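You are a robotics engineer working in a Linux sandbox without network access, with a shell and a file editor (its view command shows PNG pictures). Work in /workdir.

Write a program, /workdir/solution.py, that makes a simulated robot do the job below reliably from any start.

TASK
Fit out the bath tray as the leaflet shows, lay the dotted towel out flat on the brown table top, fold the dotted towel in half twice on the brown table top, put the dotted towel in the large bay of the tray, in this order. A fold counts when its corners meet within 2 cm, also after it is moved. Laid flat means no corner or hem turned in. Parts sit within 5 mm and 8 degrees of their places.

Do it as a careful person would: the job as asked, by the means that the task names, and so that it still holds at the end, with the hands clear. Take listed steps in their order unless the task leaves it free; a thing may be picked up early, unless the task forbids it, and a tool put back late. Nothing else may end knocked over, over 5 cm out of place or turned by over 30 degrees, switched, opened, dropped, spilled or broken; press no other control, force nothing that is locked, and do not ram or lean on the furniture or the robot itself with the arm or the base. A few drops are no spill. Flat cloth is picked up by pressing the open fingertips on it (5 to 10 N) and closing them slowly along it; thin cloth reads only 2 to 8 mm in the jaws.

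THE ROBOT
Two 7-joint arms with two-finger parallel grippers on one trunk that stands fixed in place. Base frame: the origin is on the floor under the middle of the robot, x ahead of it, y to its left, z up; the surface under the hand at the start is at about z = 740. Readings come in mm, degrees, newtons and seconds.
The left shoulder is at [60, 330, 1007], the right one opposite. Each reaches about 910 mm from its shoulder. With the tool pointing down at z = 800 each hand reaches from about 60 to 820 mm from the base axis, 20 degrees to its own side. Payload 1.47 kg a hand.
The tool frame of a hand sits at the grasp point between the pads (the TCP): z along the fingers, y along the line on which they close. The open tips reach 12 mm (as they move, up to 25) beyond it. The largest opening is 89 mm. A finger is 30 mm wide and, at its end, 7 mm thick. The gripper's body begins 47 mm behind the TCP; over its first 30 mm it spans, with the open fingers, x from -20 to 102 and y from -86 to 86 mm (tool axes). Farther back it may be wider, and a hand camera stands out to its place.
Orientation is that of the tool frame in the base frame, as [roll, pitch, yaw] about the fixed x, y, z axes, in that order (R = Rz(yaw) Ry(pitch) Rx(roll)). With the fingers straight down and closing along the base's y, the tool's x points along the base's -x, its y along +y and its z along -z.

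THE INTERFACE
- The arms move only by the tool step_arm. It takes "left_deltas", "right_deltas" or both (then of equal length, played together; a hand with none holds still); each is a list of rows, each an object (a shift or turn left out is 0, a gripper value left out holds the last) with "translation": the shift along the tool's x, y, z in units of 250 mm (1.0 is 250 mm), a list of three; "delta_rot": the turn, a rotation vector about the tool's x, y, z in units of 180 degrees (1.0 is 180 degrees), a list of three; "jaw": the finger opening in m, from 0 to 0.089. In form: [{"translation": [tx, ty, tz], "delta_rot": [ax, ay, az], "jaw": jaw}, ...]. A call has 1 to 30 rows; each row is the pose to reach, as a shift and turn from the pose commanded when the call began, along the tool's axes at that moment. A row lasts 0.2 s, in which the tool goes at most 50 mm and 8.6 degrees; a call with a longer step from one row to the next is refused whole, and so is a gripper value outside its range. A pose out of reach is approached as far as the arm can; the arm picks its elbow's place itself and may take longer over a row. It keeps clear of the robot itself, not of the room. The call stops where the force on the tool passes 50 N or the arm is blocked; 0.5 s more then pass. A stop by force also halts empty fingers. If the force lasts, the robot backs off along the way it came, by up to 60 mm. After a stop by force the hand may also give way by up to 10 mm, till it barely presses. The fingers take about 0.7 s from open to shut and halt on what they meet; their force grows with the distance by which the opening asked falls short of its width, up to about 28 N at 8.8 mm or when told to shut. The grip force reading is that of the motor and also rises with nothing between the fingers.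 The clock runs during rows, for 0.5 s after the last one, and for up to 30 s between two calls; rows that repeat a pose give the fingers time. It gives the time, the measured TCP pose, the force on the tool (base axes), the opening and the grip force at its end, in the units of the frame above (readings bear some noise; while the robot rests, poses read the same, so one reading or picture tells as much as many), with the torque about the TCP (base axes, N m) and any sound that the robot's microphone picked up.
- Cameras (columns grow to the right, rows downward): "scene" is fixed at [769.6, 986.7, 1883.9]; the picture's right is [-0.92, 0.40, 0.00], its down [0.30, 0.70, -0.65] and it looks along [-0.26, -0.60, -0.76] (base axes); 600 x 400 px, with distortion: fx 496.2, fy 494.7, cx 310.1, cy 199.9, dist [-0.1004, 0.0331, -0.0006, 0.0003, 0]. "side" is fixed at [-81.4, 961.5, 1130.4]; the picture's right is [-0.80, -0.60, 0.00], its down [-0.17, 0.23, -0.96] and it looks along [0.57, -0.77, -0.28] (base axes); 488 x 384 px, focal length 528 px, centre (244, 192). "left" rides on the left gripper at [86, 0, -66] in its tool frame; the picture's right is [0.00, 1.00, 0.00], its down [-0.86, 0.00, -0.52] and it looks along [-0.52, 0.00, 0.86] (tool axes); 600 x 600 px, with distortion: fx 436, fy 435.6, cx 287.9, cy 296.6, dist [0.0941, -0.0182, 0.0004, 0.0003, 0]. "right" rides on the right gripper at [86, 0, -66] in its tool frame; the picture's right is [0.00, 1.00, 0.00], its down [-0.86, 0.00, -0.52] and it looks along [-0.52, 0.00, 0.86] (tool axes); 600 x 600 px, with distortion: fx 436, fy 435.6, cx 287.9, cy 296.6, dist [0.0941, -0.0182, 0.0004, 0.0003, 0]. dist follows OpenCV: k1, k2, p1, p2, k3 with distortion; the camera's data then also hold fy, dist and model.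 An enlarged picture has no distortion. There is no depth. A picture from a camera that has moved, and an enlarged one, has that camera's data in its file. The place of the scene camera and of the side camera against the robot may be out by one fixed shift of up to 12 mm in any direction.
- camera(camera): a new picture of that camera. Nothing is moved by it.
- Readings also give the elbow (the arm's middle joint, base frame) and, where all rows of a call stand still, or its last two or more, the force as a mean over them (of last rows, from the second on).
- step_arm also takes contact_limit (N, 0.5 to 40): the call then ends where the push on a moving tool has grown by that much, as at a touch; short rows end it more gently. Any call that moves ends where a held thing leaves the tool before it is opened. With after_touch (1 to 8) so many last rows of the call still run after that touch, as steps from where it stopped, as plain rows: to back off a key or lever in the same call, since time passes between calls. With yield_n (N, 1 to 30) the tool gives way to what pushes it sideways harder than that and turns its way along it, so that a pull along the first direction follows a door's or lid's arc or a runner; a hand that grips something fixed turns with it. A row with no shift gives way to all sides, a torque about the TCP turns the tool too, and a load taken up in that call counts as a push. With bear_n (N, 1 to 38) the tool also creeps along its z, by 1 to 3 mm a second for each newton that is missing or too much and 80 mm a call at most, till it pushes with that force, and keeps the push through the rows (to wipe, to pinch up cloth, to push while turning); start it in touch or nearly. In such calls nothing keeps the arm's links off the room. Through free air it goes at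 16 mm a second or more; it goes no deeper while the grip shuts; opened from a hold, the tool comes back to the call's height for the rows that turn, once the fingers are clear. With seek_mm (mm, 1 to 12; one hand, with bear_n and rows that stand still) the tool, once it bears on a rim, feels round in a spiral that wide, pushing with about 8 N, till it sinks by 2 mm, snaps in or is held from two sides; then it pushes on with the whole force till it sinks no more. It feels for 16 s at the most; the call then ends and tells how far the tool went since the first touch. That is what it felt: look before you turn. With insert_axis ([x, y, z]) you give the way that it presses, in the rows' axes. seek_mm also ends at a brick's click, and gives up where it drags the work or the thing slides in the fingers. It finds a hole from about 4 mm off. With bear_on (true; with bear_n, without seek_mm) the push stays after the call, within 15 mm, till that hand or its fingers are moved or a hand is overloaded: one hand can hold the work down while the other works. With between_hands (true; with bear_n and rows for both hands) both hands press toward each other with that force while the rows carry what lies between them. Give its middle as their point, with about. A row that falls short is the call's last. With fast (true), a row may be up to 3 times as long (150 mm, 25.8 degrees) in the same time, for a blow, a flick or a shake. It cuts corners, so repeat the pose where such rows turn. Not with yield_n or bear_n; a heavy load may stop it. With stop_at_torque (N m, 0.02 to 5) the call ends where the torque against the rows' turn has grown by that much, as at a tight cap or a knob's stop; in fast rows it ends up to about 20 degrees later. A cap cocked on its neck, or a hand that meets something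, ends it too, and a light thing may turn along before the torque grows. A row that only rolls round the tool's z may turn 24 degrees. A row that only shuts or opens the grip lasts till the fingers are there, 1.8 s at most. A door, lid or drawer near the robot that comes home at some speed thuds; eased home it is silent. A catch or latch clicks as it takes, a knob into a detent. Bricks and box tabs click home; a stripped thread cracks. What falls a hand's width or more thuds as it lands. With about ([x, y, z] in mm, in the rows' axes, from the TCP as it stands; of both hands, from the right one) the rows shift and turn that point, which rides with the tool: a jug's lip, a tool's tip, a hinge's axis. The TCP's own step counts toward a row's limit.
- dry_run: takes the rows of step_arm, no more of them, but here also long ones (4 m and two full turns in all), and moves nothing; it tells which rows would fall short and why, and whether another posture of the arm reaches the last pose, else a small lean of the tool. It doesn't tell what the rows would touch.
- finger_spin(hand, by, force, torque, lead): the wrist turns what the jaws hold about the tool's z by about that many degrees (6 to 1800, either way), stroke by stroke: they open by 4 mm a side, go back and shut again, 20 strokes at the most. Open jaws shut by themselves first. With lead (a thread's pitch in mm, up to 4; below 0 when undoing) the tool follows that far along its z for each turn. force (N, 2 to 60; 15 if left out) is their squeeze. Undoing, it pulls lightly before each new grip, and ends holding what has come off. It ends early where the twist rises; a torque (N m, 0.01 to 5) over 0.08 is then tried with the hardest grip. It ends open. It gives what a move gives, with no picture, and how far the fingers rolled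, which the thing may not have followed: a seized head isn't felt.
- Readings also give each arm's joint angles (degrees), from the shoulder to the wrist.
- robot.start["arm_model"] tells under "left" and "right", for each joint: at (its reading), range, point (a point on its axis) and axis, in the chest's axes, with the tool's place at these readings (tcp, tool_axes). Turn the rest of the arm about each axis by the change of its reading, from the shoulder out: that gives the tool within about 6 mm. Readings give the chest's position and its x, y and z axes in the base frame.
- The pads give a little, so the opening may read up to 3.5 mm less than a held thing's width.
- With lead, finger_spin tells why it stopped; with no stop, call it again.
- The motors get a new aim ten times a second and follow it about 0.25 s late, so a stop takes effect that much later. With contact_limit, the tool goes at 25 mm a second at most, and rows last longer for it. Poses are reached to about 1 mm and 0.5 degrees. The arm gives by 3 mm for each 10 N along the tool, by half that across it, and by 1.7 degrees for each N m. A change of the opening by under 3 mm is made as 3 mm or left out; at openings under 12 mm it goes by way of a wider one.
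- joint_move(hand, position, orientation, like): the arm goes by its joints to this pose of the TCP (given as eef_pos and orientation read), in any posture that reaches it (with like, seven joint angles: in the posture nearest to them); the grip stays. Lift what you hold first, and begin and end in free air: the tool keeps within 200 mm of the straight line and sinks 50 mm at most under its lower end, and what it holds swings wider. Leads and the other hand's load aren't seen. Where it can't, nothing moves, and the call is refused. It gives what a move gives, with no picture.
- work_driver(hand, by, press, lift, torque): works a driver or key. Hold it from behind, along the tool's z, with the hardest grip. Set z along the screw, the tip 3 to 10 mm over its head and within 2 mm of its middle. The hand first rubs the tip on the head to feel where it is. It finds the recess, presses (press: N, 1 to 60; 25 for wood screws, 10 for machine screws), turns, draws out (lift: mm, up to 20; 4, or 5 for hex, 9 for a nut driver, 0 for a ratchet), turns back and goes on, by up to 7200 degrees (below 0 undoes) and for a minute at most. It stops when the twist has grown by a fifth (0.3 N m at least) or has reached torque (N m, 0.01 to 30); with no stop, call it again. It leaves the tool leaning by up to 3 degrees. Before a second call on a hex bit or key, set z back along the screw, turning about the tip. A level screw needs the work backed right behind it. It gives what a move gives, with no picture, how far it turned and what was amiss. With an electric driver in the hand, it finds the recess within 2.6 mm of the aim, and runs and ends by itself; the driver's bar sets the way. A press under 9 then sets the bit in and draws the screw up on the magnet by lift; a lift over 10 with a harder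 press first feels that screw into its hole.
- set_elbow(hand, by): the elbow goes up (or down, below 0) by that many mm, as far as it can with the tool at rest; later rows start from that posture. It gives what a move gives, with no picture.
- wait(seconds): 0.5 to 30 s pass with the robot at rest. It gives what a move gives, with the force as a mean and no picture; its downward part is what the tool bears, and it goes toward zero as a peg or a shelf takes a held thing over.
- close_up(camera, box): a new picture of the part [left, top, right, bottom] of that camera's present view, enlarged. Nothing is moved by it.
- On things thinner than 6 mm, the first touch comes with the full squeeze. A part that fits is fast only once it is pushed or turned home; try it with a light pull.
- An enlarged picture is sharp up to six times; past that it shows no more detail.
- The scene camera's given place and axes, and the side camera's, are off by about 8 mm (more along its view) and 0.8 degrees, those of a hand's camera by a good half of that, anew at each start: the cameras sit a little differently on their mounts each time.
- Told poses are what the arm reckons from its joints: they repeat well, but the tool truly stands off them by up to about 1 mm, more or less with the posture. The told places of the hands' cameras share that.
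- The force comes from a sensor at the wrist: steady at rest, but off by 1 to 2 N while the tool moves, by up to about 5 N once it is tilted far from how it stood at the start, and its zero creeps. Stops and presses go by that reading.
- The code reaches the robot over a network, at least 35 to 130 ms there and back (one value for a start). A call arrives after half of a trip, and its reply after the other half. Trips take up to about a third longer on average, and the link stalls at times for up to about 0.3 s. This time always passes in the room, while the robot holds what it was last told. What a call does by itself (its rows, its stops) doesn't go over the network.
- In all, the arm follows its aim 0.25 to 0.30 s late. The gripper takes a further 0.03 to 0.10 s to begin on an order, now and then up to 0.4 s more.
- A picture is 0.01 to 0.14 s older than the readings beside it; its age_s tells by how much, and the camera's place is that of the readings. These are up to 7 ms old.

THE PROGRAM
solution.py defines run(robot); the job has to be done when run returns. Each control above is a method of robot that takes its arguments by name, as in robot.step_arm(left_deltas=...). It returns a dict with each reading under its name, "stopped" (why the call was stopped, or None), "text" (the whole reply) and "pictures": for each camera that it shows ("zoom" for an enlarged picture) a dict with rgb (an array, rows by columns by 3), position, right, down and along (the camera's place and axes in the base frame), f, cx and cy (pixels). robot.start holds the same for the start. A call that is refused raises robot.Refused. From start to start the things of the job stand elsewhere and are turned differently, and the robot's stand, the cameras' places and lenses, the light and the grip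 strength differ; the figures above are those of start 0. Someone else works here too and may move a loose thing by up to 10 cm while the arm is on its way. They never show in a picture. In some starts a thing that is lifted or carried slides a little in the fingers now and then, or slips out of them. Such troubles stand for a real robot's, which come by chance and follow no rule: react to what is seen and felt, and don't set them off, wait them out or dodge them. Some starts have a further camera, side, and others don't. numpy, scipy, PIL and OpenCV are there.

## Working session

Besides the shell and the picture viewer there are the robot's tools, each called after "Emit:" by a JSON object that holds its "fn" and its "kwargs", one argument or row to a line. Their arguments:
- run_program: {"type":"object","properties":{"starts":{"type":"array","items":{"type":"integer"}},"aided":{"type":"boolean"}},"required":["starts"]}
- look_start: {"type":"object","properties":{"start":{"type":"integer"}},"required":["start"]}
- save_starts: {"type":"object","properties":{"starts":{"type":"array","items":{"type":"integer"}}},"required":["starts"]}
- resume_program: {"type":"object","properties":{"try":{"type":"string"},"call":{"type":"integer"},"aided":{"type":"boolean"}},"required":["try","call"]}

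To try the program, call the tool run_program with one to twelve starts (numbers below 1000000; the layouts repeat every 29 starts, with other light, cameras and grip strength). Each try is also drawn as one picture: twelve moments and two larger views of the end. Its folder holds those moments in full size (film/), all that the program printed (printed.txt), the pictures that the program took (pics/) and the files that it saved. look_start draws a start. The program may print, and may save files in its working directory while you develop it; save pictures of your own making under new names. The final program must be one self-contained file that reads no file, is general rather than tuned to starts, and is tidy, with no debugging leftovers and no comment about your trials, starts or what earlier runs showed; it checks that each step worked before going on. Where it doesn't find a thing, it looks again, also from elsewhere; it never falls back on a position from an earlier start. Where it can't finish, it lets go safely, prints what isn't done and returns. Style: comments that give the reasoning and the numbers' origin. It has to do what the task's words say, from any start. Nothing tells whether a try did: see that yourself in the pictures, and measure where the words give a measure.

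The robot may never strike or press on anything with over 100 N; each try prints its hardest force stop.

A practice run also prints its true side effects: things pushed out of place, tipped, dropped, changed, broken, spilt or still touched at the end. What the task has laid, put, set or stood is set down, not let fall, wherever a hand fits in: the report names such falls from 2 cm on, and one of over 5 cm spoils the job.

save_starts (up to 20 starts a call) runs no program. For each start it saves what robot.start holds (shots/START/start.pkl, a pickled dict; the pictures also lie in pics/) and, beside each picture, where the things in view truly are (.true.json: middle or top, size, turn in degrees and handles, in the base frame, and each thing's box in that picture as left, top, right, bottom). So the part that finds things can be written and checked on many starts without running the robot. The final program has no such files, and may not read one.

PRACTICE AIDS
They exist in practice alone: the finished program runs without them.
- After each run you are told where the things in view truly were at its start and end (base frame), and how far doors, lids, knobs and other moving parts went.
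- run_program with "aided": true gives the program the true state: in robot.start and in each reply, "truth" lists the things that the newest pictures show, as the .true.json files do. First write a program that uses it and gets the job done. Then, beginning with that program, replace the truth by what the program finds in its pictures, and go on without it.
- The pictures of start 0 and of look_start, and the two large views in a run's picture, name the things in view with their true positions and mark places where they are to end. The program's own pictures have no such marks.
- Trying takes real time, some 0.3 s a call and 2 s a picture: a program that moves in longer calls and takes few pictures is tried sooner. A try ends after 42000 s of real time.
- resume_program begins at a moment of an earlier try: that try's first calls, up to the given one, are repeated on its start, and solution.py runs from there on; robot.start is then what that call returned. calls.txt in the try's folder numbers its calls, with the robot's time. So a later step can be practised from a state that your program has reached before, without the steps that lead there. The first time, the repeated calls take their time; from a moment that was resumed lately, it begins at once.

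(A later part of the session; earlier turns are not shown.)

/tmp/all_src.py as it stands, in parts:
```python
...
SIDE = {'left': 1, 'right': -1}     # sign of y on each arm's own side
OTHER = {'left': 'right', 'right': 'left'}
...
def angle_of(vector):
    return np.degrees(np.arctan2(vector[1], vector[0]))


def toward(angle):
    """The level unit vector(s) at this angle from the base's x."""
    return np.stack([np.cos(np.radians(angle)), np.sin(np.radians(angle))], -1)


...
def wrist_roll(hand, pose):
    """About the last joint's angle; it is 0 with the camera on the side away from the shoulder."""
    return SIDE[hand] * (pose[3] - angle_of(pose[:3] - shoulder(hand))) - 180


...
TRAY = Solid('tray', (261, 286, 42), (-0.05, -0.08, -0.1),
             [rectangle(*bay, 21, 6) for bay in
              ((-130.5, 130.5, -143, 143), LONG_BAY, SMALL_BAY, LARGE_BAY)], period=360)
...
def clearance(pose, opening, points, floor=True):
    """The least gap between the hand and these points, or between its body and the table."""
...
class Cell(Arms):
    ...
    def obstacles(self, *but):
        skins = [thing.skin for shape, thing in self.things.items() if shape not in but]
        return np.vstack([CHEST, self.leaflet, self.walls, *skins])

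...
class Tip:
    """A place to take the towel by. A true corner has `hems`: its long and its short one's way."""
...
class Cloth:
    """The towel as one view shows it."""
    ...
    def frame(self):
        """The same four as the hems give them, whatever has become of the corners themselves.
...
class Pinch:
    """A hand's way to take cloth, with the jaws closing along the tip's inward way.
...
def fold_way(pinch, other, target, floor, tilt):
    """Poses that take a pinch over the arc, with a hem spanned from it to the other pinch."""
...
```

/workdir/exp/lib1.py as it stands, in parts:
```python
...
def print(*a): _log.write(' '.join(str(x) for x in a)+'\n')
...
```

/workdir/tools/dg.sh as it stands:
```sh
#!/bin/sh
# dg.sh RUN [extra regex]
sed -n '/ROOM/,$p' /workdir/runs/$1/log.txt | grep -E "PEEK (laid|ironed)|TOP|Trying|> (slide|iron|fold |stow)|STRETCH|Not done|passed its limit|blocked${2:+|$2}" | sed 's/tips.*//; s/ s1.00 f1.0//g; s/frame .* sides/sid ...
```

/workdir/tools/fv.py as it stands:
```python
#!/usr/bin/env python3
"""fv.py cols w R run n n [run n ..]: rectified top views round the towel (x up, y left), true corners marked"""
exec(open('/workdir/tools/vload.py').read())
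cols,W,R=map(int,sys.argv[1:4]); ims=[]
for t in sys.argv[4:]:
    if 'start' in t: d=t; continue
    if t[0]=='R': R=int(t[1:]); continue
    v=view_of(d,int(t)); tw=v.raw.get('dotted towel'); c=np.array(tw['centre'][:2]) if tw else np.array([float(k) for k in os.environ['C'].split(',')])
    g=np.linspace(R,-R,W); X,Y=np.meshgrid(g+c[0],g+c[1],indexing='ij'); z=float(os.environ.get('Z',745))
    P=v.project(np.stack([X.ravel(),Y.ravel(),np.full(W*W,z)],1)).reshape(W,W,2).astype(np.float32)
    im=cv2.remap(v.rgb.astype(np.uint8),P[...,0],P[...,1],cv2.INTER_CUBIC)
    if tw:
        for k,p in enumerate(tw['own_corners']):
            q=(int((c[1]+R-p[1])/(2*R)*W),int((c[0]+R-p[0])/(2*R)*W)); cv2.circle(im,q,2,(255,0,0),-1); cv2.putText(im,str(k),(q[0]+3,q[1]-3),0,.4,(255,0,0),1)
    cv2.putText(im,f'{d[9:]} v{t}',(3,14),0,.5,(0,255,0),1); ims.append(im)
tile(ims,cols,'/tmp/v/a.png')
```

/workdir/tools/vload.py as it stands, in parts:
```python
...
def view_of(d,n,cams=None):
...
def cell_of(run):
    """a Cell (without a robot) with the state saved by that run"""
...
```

```bash
cd /workdir && mkdir -p /tmp/v && for r in 145 147 148 151 153 154 155 158 161 167 171; do echo "== $r"; sh tools/dg.sh 035_start$r | grep -E -B1 -A4 "> fold" | head -6 | cut -c1-140; done; python3 tools/fv.py 3 420 130 035_start149 81 80 79 R240 72 035_start145 R240 $(grep -a TOP runs/035_start145/log.txt | tail -1 | grep -o 'view[0-9]*' | head -1 | tr -d a-z) 035_start154 74
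```

```text
== 145
[359] TOP v80 area 1.009 [[633,372,741|310,387,741|311,-20,746|620,-23,751]] top 755.0  sides [318,317,405,410] blunt [1,2,7,5] 
[359] > fold
[375] laid [[349,369,752|324,394,741|311,-16,746|333,9,777]] top 777.0 
[383] > iron 743.8 64.0
[390] ironed [[310,381,748|324,393,741|309,-18,742|306,-13,752]] top 757.0 
[393] TOP v89 area 0.520 [[310,381,748|324,393,741|309,-18,742|306,-13,752]] top 757.0  sides [160,164,411,414] blunt [2,8,1,2] 
== 147
== 148
[299] TOP v68 area 1.029 [[672,300,745|360,283,742|373,-126,743|693,-105,756]] top 756.0  sides [324,325,415,408] blunt [0,7,1,4] 
[299] > fold
[299] Trying again: the hands cannot take the towel where it lies.
[306] TOP v69 area 1.028 [[672,300,745|360,283,742|373,-126,743|693,-105,756]] top 756.0  sides [324,324,415,408] blunt [0,7,0,4] 
[306] > fold
[306] Trying again: the hands cannot take the towel where it lies.
== 151
[320] TOP v64 area 1.025 [[678,257,750|360,262,741|352,-150,741|672,-149,746]] top 751.0  sides [323,321,410,415] blunt [0,0,6,1] 
[320] > fold
[336] laid [[383,233,766|366,268,741|352,-145,741|381,-124,755]] top 766.0 
[344] > iron 743.8 64.0
[351] ironed [[360,258,741|369,268,741|353,-145,741|359,-138,748]] top 755.0 
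[354] TOP v73 area 0.514 [[360,258,741|369,268,741|353,-145,741|359,-138,748]] top 755.0  sides [158,160,412,413] blunt [1,6,1,1] 
== 153
[328] TOP v74 area 1.016 [[409,-115,741|730,-97,741|721,296,741|403,295,741]] top 750.0  sides [325,324,414,402] blunt [2,4,6,4] 
[328] > fold
== 154
[274] TOP v62 area 1.012 [[390,-67,744|710,-88,755|737,301,757|433,340,748]] top 757.0  sides [321,318,415,405] blunt [2,6,1,3] 
[274] > fold
[290] laid [[400,-69,744|420,-42,766|440,310,772|425,339,748]] top 772.0 
[298] > iron 743.8 64.0
[305] ironed [[403,-70,741|405,-57,743|424,341,749|424,344,744]] top 756.0 
[308] TOP v71 area 0.520 [[403,-70,741|405,-57,743|424,341,749|424,344,744]] top 756.0  sides [157,158,414,411] blunt [1,1,2,3] 
== 155
[252] TOP v59 area 1.023 [[276,-193,750|591,-180,752|579,222,744|268,210,745]] top 752.0  sides [325,322,412,406] blunt [1,5,5,5] 
[252] > fold
[252] Trying again: the hands cannot take the towel where it lies.
[259] TOP v60 area 1.021 [[276,-193,750|591,-180,752|579,222,744|268,210,745]] top 752.0  sides [325,322,411,407] blunt [1,5,5,5] 
[259] > fold
[259] Trying again: the hands cannot take the towel where it lies.
== 158
== 161
[252] TOP v59 area 1.014 [[250,-58,741|572,-58,753|577,345,745|265,353,759]] top 759.0  sides [324,321,416,404] blunt [1,6,1,0] 
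[252] > fold
[252] Trying again: the hands cannot take the towel where it lies.
[260] TOP v60 area 1.014 [[250,-58,741|572,-58,753|577,345,745|265,353,759]] top 759.0  sides [324,321,416,404] blunt [1,6,0,1] 
[260] > fold
[260] Trying again: the hands cannot take the towel where it lies.
== 167
== 171
[266] TOP v60 area 1.014 [[611,276,746|297,236,752|352,-164,748|668,-134,741]] top 752.0  sides [320,322,408,416] blunt [1,0,3,0] 
[266] > fold
[266] Trying again: the hands cannot take the towel where it lies.
[273] TOP v61 area 1.015 [[611,276,746|297,236,752|352,-164,748|668,-134,741]] top 752.0  sides [320,322,408,416] blunt [1,0,3,0] 
[273] > fold
[273] Trying again: the hands cannot take the towel where it lies.
```

View /tmp/v/a.png

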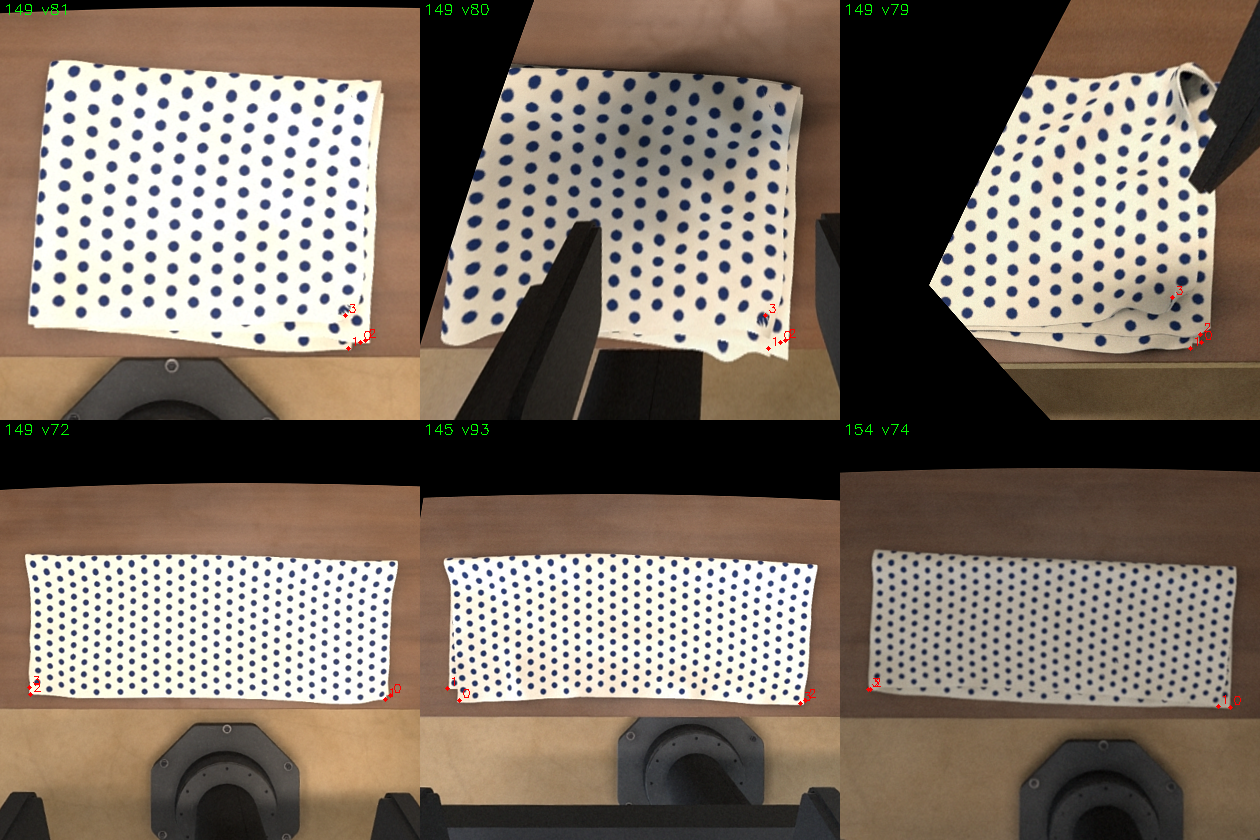

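```bash
cd /workdir && cat > /tmp/t1.py <<'E'
exec(open('/workdir/tools/vload.py').read()); np.set_printoptions(suppress=True,precision=0)
for run,n in (('148',68),('155',59),('161',59),('171',60)):
    d='035_start'+run; c=cell_of(d); v=view_of(d,n); cl=Cloth(v,np.array(v.raw['dotted towel']['centre']),330); F=cl.frame()
    foot=c.leaflet[c.leaflet[:,2]<745]; P=c.obstacles()
    print(run,'edge',c.table_edge,'tray',c.things[TRAY].centre[:2],'F2',F[2].place,'F3',F[3].place,'leaflet',c.leaflet[[0,29],:2].tolist().__repr__()[:0],np.round(c.leaflet[[0,29],:2]).tolist())
    for hand,k,o in (('right',2,3),('left',3,2)):
      for facing in (1,-1):
        out=[]
        for skew in (0,15,30,45,-15,-30):
            p=Pinch(hand,Tip(F[k].place,toward(angle_of(F[k].inward)+skew*-SIDE[hand])),facing)
            g=min(clearance(q,46,P) for q in (p.pose,p.hover)); 
            w=fold_way(p,Pinch(OTHER[hand],F[o],1),F[k-2].place,742,.7)
            out.append(f"{skew}:{g:.0f}/{p.strain:.0f}/r{max(abs(wrist_roll(hand,q)) for q in [p.pose]+w):.0f}/w{min(clearance(q,10,P) for q in w):.0f}")
        print('  ',hand,facing,*out)
E
python3 /tmp/t1.py; grep -a ROOM runs/035_start{148,155,161,171}/log.txt
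```

```text
148 edge 346.0 tray [ 526. -350.] F2 [ 696. -111.] F3 [678. 297.] leaflet  [[760.0, -383.0], [694.0, 35.0]]
   right 1 0:0/0/r104/w48 15:0/0/r90/w48 30:1/0/r77/w48 45:1/0/r73/w48 -15:0/0/r118/w48 -30:0/0/r133/w48
   right -1 0:1/0/r152/w21 15:1/0/r137/w14 30:1/0/r122/w6 45:1/0/r118/w6 -15:1/0/r158/w16 -30:2/0/r158/w48
   left 1 0:41/0/r142/w48 15:41/0/r126/w48 30:41/0/r111/w48 45:41/0/r97/w48 -15:41/0/r157/w48 -30:41/0/r158/w48
   left -1 0:41/0/r123/w48 15:41/0/r109/w48 30:41/0/r96/w48 45:41/0/r84/w48 -15:41/0/r137/w48 -30:41/0/r152/w48
155 edge 250.0 tray [ 424. -399.] F2 [ 598. -190.] F3 [587. 217.] leaflet  [[619.0, -344.0], [607.0, 80.0]]
   right 1 0:0/0/r104/w48 15:0/0/r90/w48 30:0/0/r78/w47 45:1/0/r76/w44 -15:0/0/r118/w48 -30:0/0/r132/w48
   right -1 0:1/0/r150/w0 15:1/0/r134/w6 30:0/0/r119/w6 45:1/0/r117/w6 -15:0/0/r158/w0 -30:0/0/r158/w4
   left 1 0:41/0/r150/w48 15:41/0/r134/w48 30:41/0/r119/w48 45:41/0/r115/w48 -15:41/0/r158/w48 -30:41/0/r158/w48
   left -1 0:34/0/r106/w48 15:39/0/r93/w48 30:40/0/r80/w48 45:41/0/r76/w48 -15:41/0/r120/w48 -30:41/0/r134/w48
161 edge 242.0 tray [ 424. -299.] F2 [577. -58.] F3 [578. 346.] leaflet  [[641.0, -311.0], [575.0, 107.0]]
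   right 1 0:0/0/r84/w48 15:0/0/r70/w48 30:1/0/r57/w48 45:2/0/r61/w48 -15:0/0/r98/w48 -30:0/0/r113/w48
   right -1 0:3/0/r158/w28 15:3/0/r150/w22 30:1/0/r134/w20 45:2/0/r140/w9 -15:1/0/r158/w20 -30:9/0/r161/w48
   left 1 0:41/0/r134/w48 15:41/0/r118/w48 30:41/0/r103/w48 45:41/0/r88/w48 -15:41/0/r149/w47 -30:41/0/r158/w47
   left -1 0:41/0/r139/w48 15:41/0/r126/w48 30:41/0/r113/w48 45:41/0/r100/w48 -15:41/0/r153/w47 -30:41/0/r159/w47
171 edge 294.0 tray [ 475. -350.] F2 [ 671. -136.] F3 [615. 276.] leaflet  [[777.0, -388.0], [645.0, 16.0]]
   right 1 0:0/0/r107/w28 15:0/0/r94/w30 30:1/0/r81/w28 45:1/0/r79/w25 -15:0/0/r121/w30 -30:0/0/r136/w35
   right -1 0:1/0/r146/w0 15:1/0/r131/w6 30:1/0/r116/w6 45:1/0/r114/w6 -15:2/0/r158/w1 -30:1/0/r158/w0
   left 1 0:41/0/r149/w48 15:41/0/r134/w48 30:41/0/r118/w48 45:41/0/r114/w48 -15:41/0/r158/w48 -30:41/0/r158/w48
   left -1 0:41/0/r107/w48 15:41/0/r94/w48 30:41/0/r81/w48 45:41/0/r77/w48 -15:41/0/r121/w48 -30:41/0/r135/w48
runs/035_start148/log.txt:[228 461s 2388r] ROOM [677.0,-111.8] [11.0,95.3]
runs/035_start155/log.txt:[181 355s 1564r] ROOM [581.0,-190.8] [11.0,65.5]
runs/035_start161/log.txt:[195 371s 1653r] ROOM [585.0,-70.7] [23.0,85.5]
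runs/035_start171/log.txt:[195 379s 1689r] ROOM [625.0,-121.5] [11.0,85.1]
```

```bash
cd /workdir && grep -a -n -E "SEATED|confirm|recheck|insert|seek|lowered" runs/035_start147/log.txt | sed -n '/insert <blue soap dish/,$p' | head -24 | cut -c1-230; grep -a -h "SEATED" runs/035_start*/log.txt | grep -c NOT; grep -a -B6 "NOT SEATED" runs/035_start*/log.txt | grep -E "confirm|SEATED" | grep -v start147 | cut -c1-220 | head
```

```text
2
```

```bash
cd /workdir && sed -n 1,40p src/d_scene.py; sed -n '/^class Thing/,$p' src/b_models.py; sed -n '/^STAND\|^DISH\|^SOAP\|^TRAY/,+4p' src/b_models.py | head -50
```

```text
# True matches score about 0.6 by their edges and as much again by their tint. The stand has no
# tint of its own, and a white label hides part of the two coloured bottles'.
PASS_MARKS = {STAND: 0.4, GREEN: 0.56, ORANGE: 0.56}


def is_sure(thing, strictness=1.0):
    return thing is not None and thing.score > strictness * PASS_MARKS.get(thing.shape, 0.72)


def best_of(things):
    return max(filter(None, things), key=lambda thing: thing.score, default=None)


def confirm(view, guess, radius, covers=(), freedom=RESTING, least=0.6):
    """Measure a thing that is about where it is thought to be."""
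    thing = search(view, guess, radius, 4 if guess.period else 0, covers=covers)
    return measure(view, thing, covers, freedom, least)


def seek(view, guess, reach, covers):
    """The best match for a part that rests like the guess, within `reach` of it in x and y."""
    low = np.maximum(guess.centre[:2] - reach, view.eye[:2] - 380)
    high = np.minimum(guess.centre[:2] + reach, view.eye[:2] + 380)
    if (high - low).min() < 130:
        return None

    def near(xy, radius, step):
        there = guess.moved(at_height(xy - guess.centre[:2], 0))
        return search(view, there, radius, guess.period / 2, step, covers)

    found = []
    if guess.shape.tint is None:
        found.append(near((low + high) / 2, (high - low) / 2, 1.6))
    else:
        plan = Plan(view, low, high, guess.centre[2], 2, covers)
        tinted = plan.likeness(guess.shape.tint) * ~dotted_ground(plan)
        patches = blur(tinted, 4) - 0.8 * blur(tinted, 20)      # of a part's size, not a wall's
        for _ in range(4):
class Thing:
    """A shape at a place, `sunk` so deep in a seat; `score` is how well a picture bore it out."""

    def __init__(self, shape, centre, axes, sunk=0.0):
        self.shape, self.centre, self.axes = shape, np.array(centre, float), axes
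        self.sunk, self.score = sunk, -1.0

    @classmethod
    def on_table(cls, shape, xy, axes):
        return cls(shape, at_height(xy, TABLE + abs(axes[2]) @ shape.size / 2), axes)

    @property
    def yaw(self):
        return angle_of(self.axes[:, 0])

    @property
    def is_upright(self):
        return self.axes[2, 2] > 0.9

    @property
    def period(self):
        """The turn about the vertical after which it looks the same; 0 if it always does."""
        return self.shape.period if abs(self.axes[2, 2]) > 0.9 else 360

    @property
    def skin(self):
        return self.world(self.shape.skin)

    def world(self, points):
        return self.centre + np.asarray(points) @ self.axes.T

    def local(self, points):
        return (points - self.centre) @ self.axes

    def moved(self, shift, spin=(0, 0, 0)):
        return Thing(self.shape, self.centre + shift, turn(spin) @ self.axes, self.sunk)

    def riding(self, before, after):
        """Where this is once what it sits in has gone from one place to another."""
        return Thing(self.shape, after.world(before.local(self.centre)),
                     after.axes @ before.axes.T @ self.axes, self.sunk)
STAND = bridge('bottle stand', 149, 12, 8, 0, None,
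               [circle(k * HOLE_PITCH, z, 16.8) for k in (-1, 0, 1) for z in (13, 25)])
DISH = bridge('soap dish', 87, 14, 7, 1.2, (-0.40, 0.42, -1.5),
              [rectangle(-33.1, 33.1, -20.6, 20.6, 25)])
SOAP_BLOCK = ((-31.2, -18.7, -12), (31.2, 18.7, 12))    # a little small, for its rounded edges
SOAP = Solid('soap', (63, 38, 26), (-0.10, -0.35, 0.2), [block_edges(SOAP_BLOCK)], [SOAP_BLOCK],
             (ON_END, ON_SIDE))
GREEN = Bottle('green bottle', (-0.52, -0.19, -0.7))
PLAIN = Bottle('white bottle', WHITE)
ORANGE = Bottle('orange bottle', (0.18, -0.62, -0.4))
TRAY = Solid('tray', (261, 286, 42), (-0.05, -0.08, -0.1),
             [rectangle(*bay, 21, 6) for bay in
              ((-130.5, 130.5, -143, 143), LONG_BAY, SMALL_BAY, LARGE_BAY)], period=360)
BAY_FLOOR, BAY_SIZE = np.array([0, -30, -15.0]), np.array([245, 210])   # of the large bay
TRAY_WALLS = ([grid((x, x + 8), (-143, 143), (-21, 21)) for x in (-130.5, 122.5)]
TRAY.skin = TRAY.skin[(abs(TRAY.skin - BAY_FLOOR)[:, :2] > BAY_SIZE / 2 - 4).any(1)]


class Thing:
    """A shape at a place, `sunk` so deep in a seat; `score` is how well a picture bore it out."""
```

```bash
cd /workdir && grep -a -E "SEATED|confirm|recheck|insert|seek|lowered" runs/035_start147/log.txt | grep -a -B22 -A2 -m1 "NOT SEATED" | cut -c1-210; grep -a -l "NOT SEATED" runs/035_start*/log.txt
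```

```text
[227 427s 1864r]   confirm view50 <soap [403.9,460.0,771.5] y-143.7 t90.0 s0.06> shift [0.0,1.8,0.0] true[399.0,461.0,753.0] y-29.0 t0
[227 427s 1864r]   confirm view51 <soap [404.5,459.4,771.5] y-134.4 t90.0 s0.29> shift [0.6,1.2,0.0] true[399.0,461.0,753.0] y-29.0 t0
[227 427s 1864r]   confirm view52 <soap [403.5,457.8,771.5] y-173.3 t90.0 s1.01> shift [-0.4,-0.4,-0.0] true[399.0,461.0,753.0] y-29.0 t0
[227 427s 1864r]   confirm view50 <soap [400.7,452.2,759.0] y-33.0 t90.0 s0.76> shift [-2.2,1.8,-0.0] true[399.0,461.0,753.0] y-29.0 t0
[227 427s 1865r]   confirm view51 <soap [401.8,452.7,759.0] y-28.7 t90.0 s0.86> shift [-1.2,2.3,-0.0] true[399.0,461.0,753.0] y-29.0 t0
[227 427s 1865r]   confirm view52 <soap [400.6,451.6,759.0] y-28.6 t90.0 s0.71> shift [-2.4,1.2,-0.0] true[399.0,461.0,753.0] y-29.0 t0
[229 433s 1886r]   recheck True <soap [398.4,459.7,753.0] y-29.3 t0.0 s1.40> true[399.0,461.0,753.0] y-29.0 t0
[233 438s 1903r]   recheck True <soap [397.9,460.4,753.0] y-28.7 t0.0 s0.83> true[399.0,461.0,753.0] y-29.0 t0
[237 446s 1940r]   lowered to 2.0
[242 457s 1968r]   recheck True <soap [300.1,194.0,753.0] y-0.1 t0.0 s1.39> true[300.0,194.0,753.0] y0.0 t0
[246 462s 1983r]   recheck True <soap [299.8,194.0,753.0] y0.0 t0.0 s1.10> true[300.0,194.0,753.0] y0.0 t0
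[248 464s 1991r] > insert <soap [296.2,-141.1,801.0] y-0.1 t0.0 s-1.00> soap dish
[250 468s 2010r]   confirm view57 <soap dish [296.3,-142.1,771.0] y0.4 t0.0 s1.38> shift [0.0,-0.9,-0.0] true[296.0,-142.0,771.0] y180.0 t0
[252 472s 2029r]   lowered to 2.9
[253 489s 2167r]   seek: w: [130.1, -467.2, 1262.0] right joints allow a turn about the tool's z of: [120.0, -260.0] the right tool went since the first touch: [4.0, -3.6, -4.2] chest position: [-0.0, -0.1, 100
[253 489s 2167r]   lowered to -1.3
[258 494s 2196r]   confirm view58 <tray [375.8,-251.1,761.0] y-0.6 t0.0 s1.53> shift [1.2,-1.9,0.0] true[377.0,-252.0,761.0] y0.0 t0
[258 494s 2196r]   recheck True <tray [374.5,-249.2,761.0] y-0.1 t0.0 s-1.00> true[377.0,-252.0,761.0] y0.0 t0
[258 494s 2196r]   confirm view58 <soap [301.0,-145.4,801.0] y-0.8 t0.0 s1.11> shift [4.8,-4.2,0.0] true[302.0,-145.0,801.0] y0.0 t0
[260 496s 2210r]   confirm view59 <tray [374.7,-247.4,761.0] y-0.5 t0.0 s1.29> shift [0.2,1.8,0.0] true[377.0,-252.0,761.0] y0.0 t0
[260 496s 2210r]   recheck True <tray [374.5,-249.2,761.0] y-0.1 t0.0 s-1.00> true[377.0,-252.0,761.0] y0.0 t0
[260 496s 2210r]   confirm view59 <soap [300.7,-145.3,801.0] y-0.6 t0.0 s1.05> shift [4.4,-4.2,0.0] true[302.0,-145.0,801.0] y0.0 t0
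[260 496s 2210r] NOT SEATED <soap [296.2,-141.1,801.0] y-0.1 t0.0 s-1.00> true[302.0,-145.0,801.0] y0.0 t0
[262 499s 2223r]   confirm view60 <tray [375.4,-250.9,761.0] y-0.6 t0.0 s1.61> shift [0.9,-1.6,0.0] true[377.0,-252.0,761.0] y0.0 t0
[262 499s 2223r]   recheck True <tray [374.5,-249.2,761.0] y-0.1 t0.0 s-1.00> true[377.0,-252.0,761.0] y0.0 t0
runs/035_start147/log.txt
```

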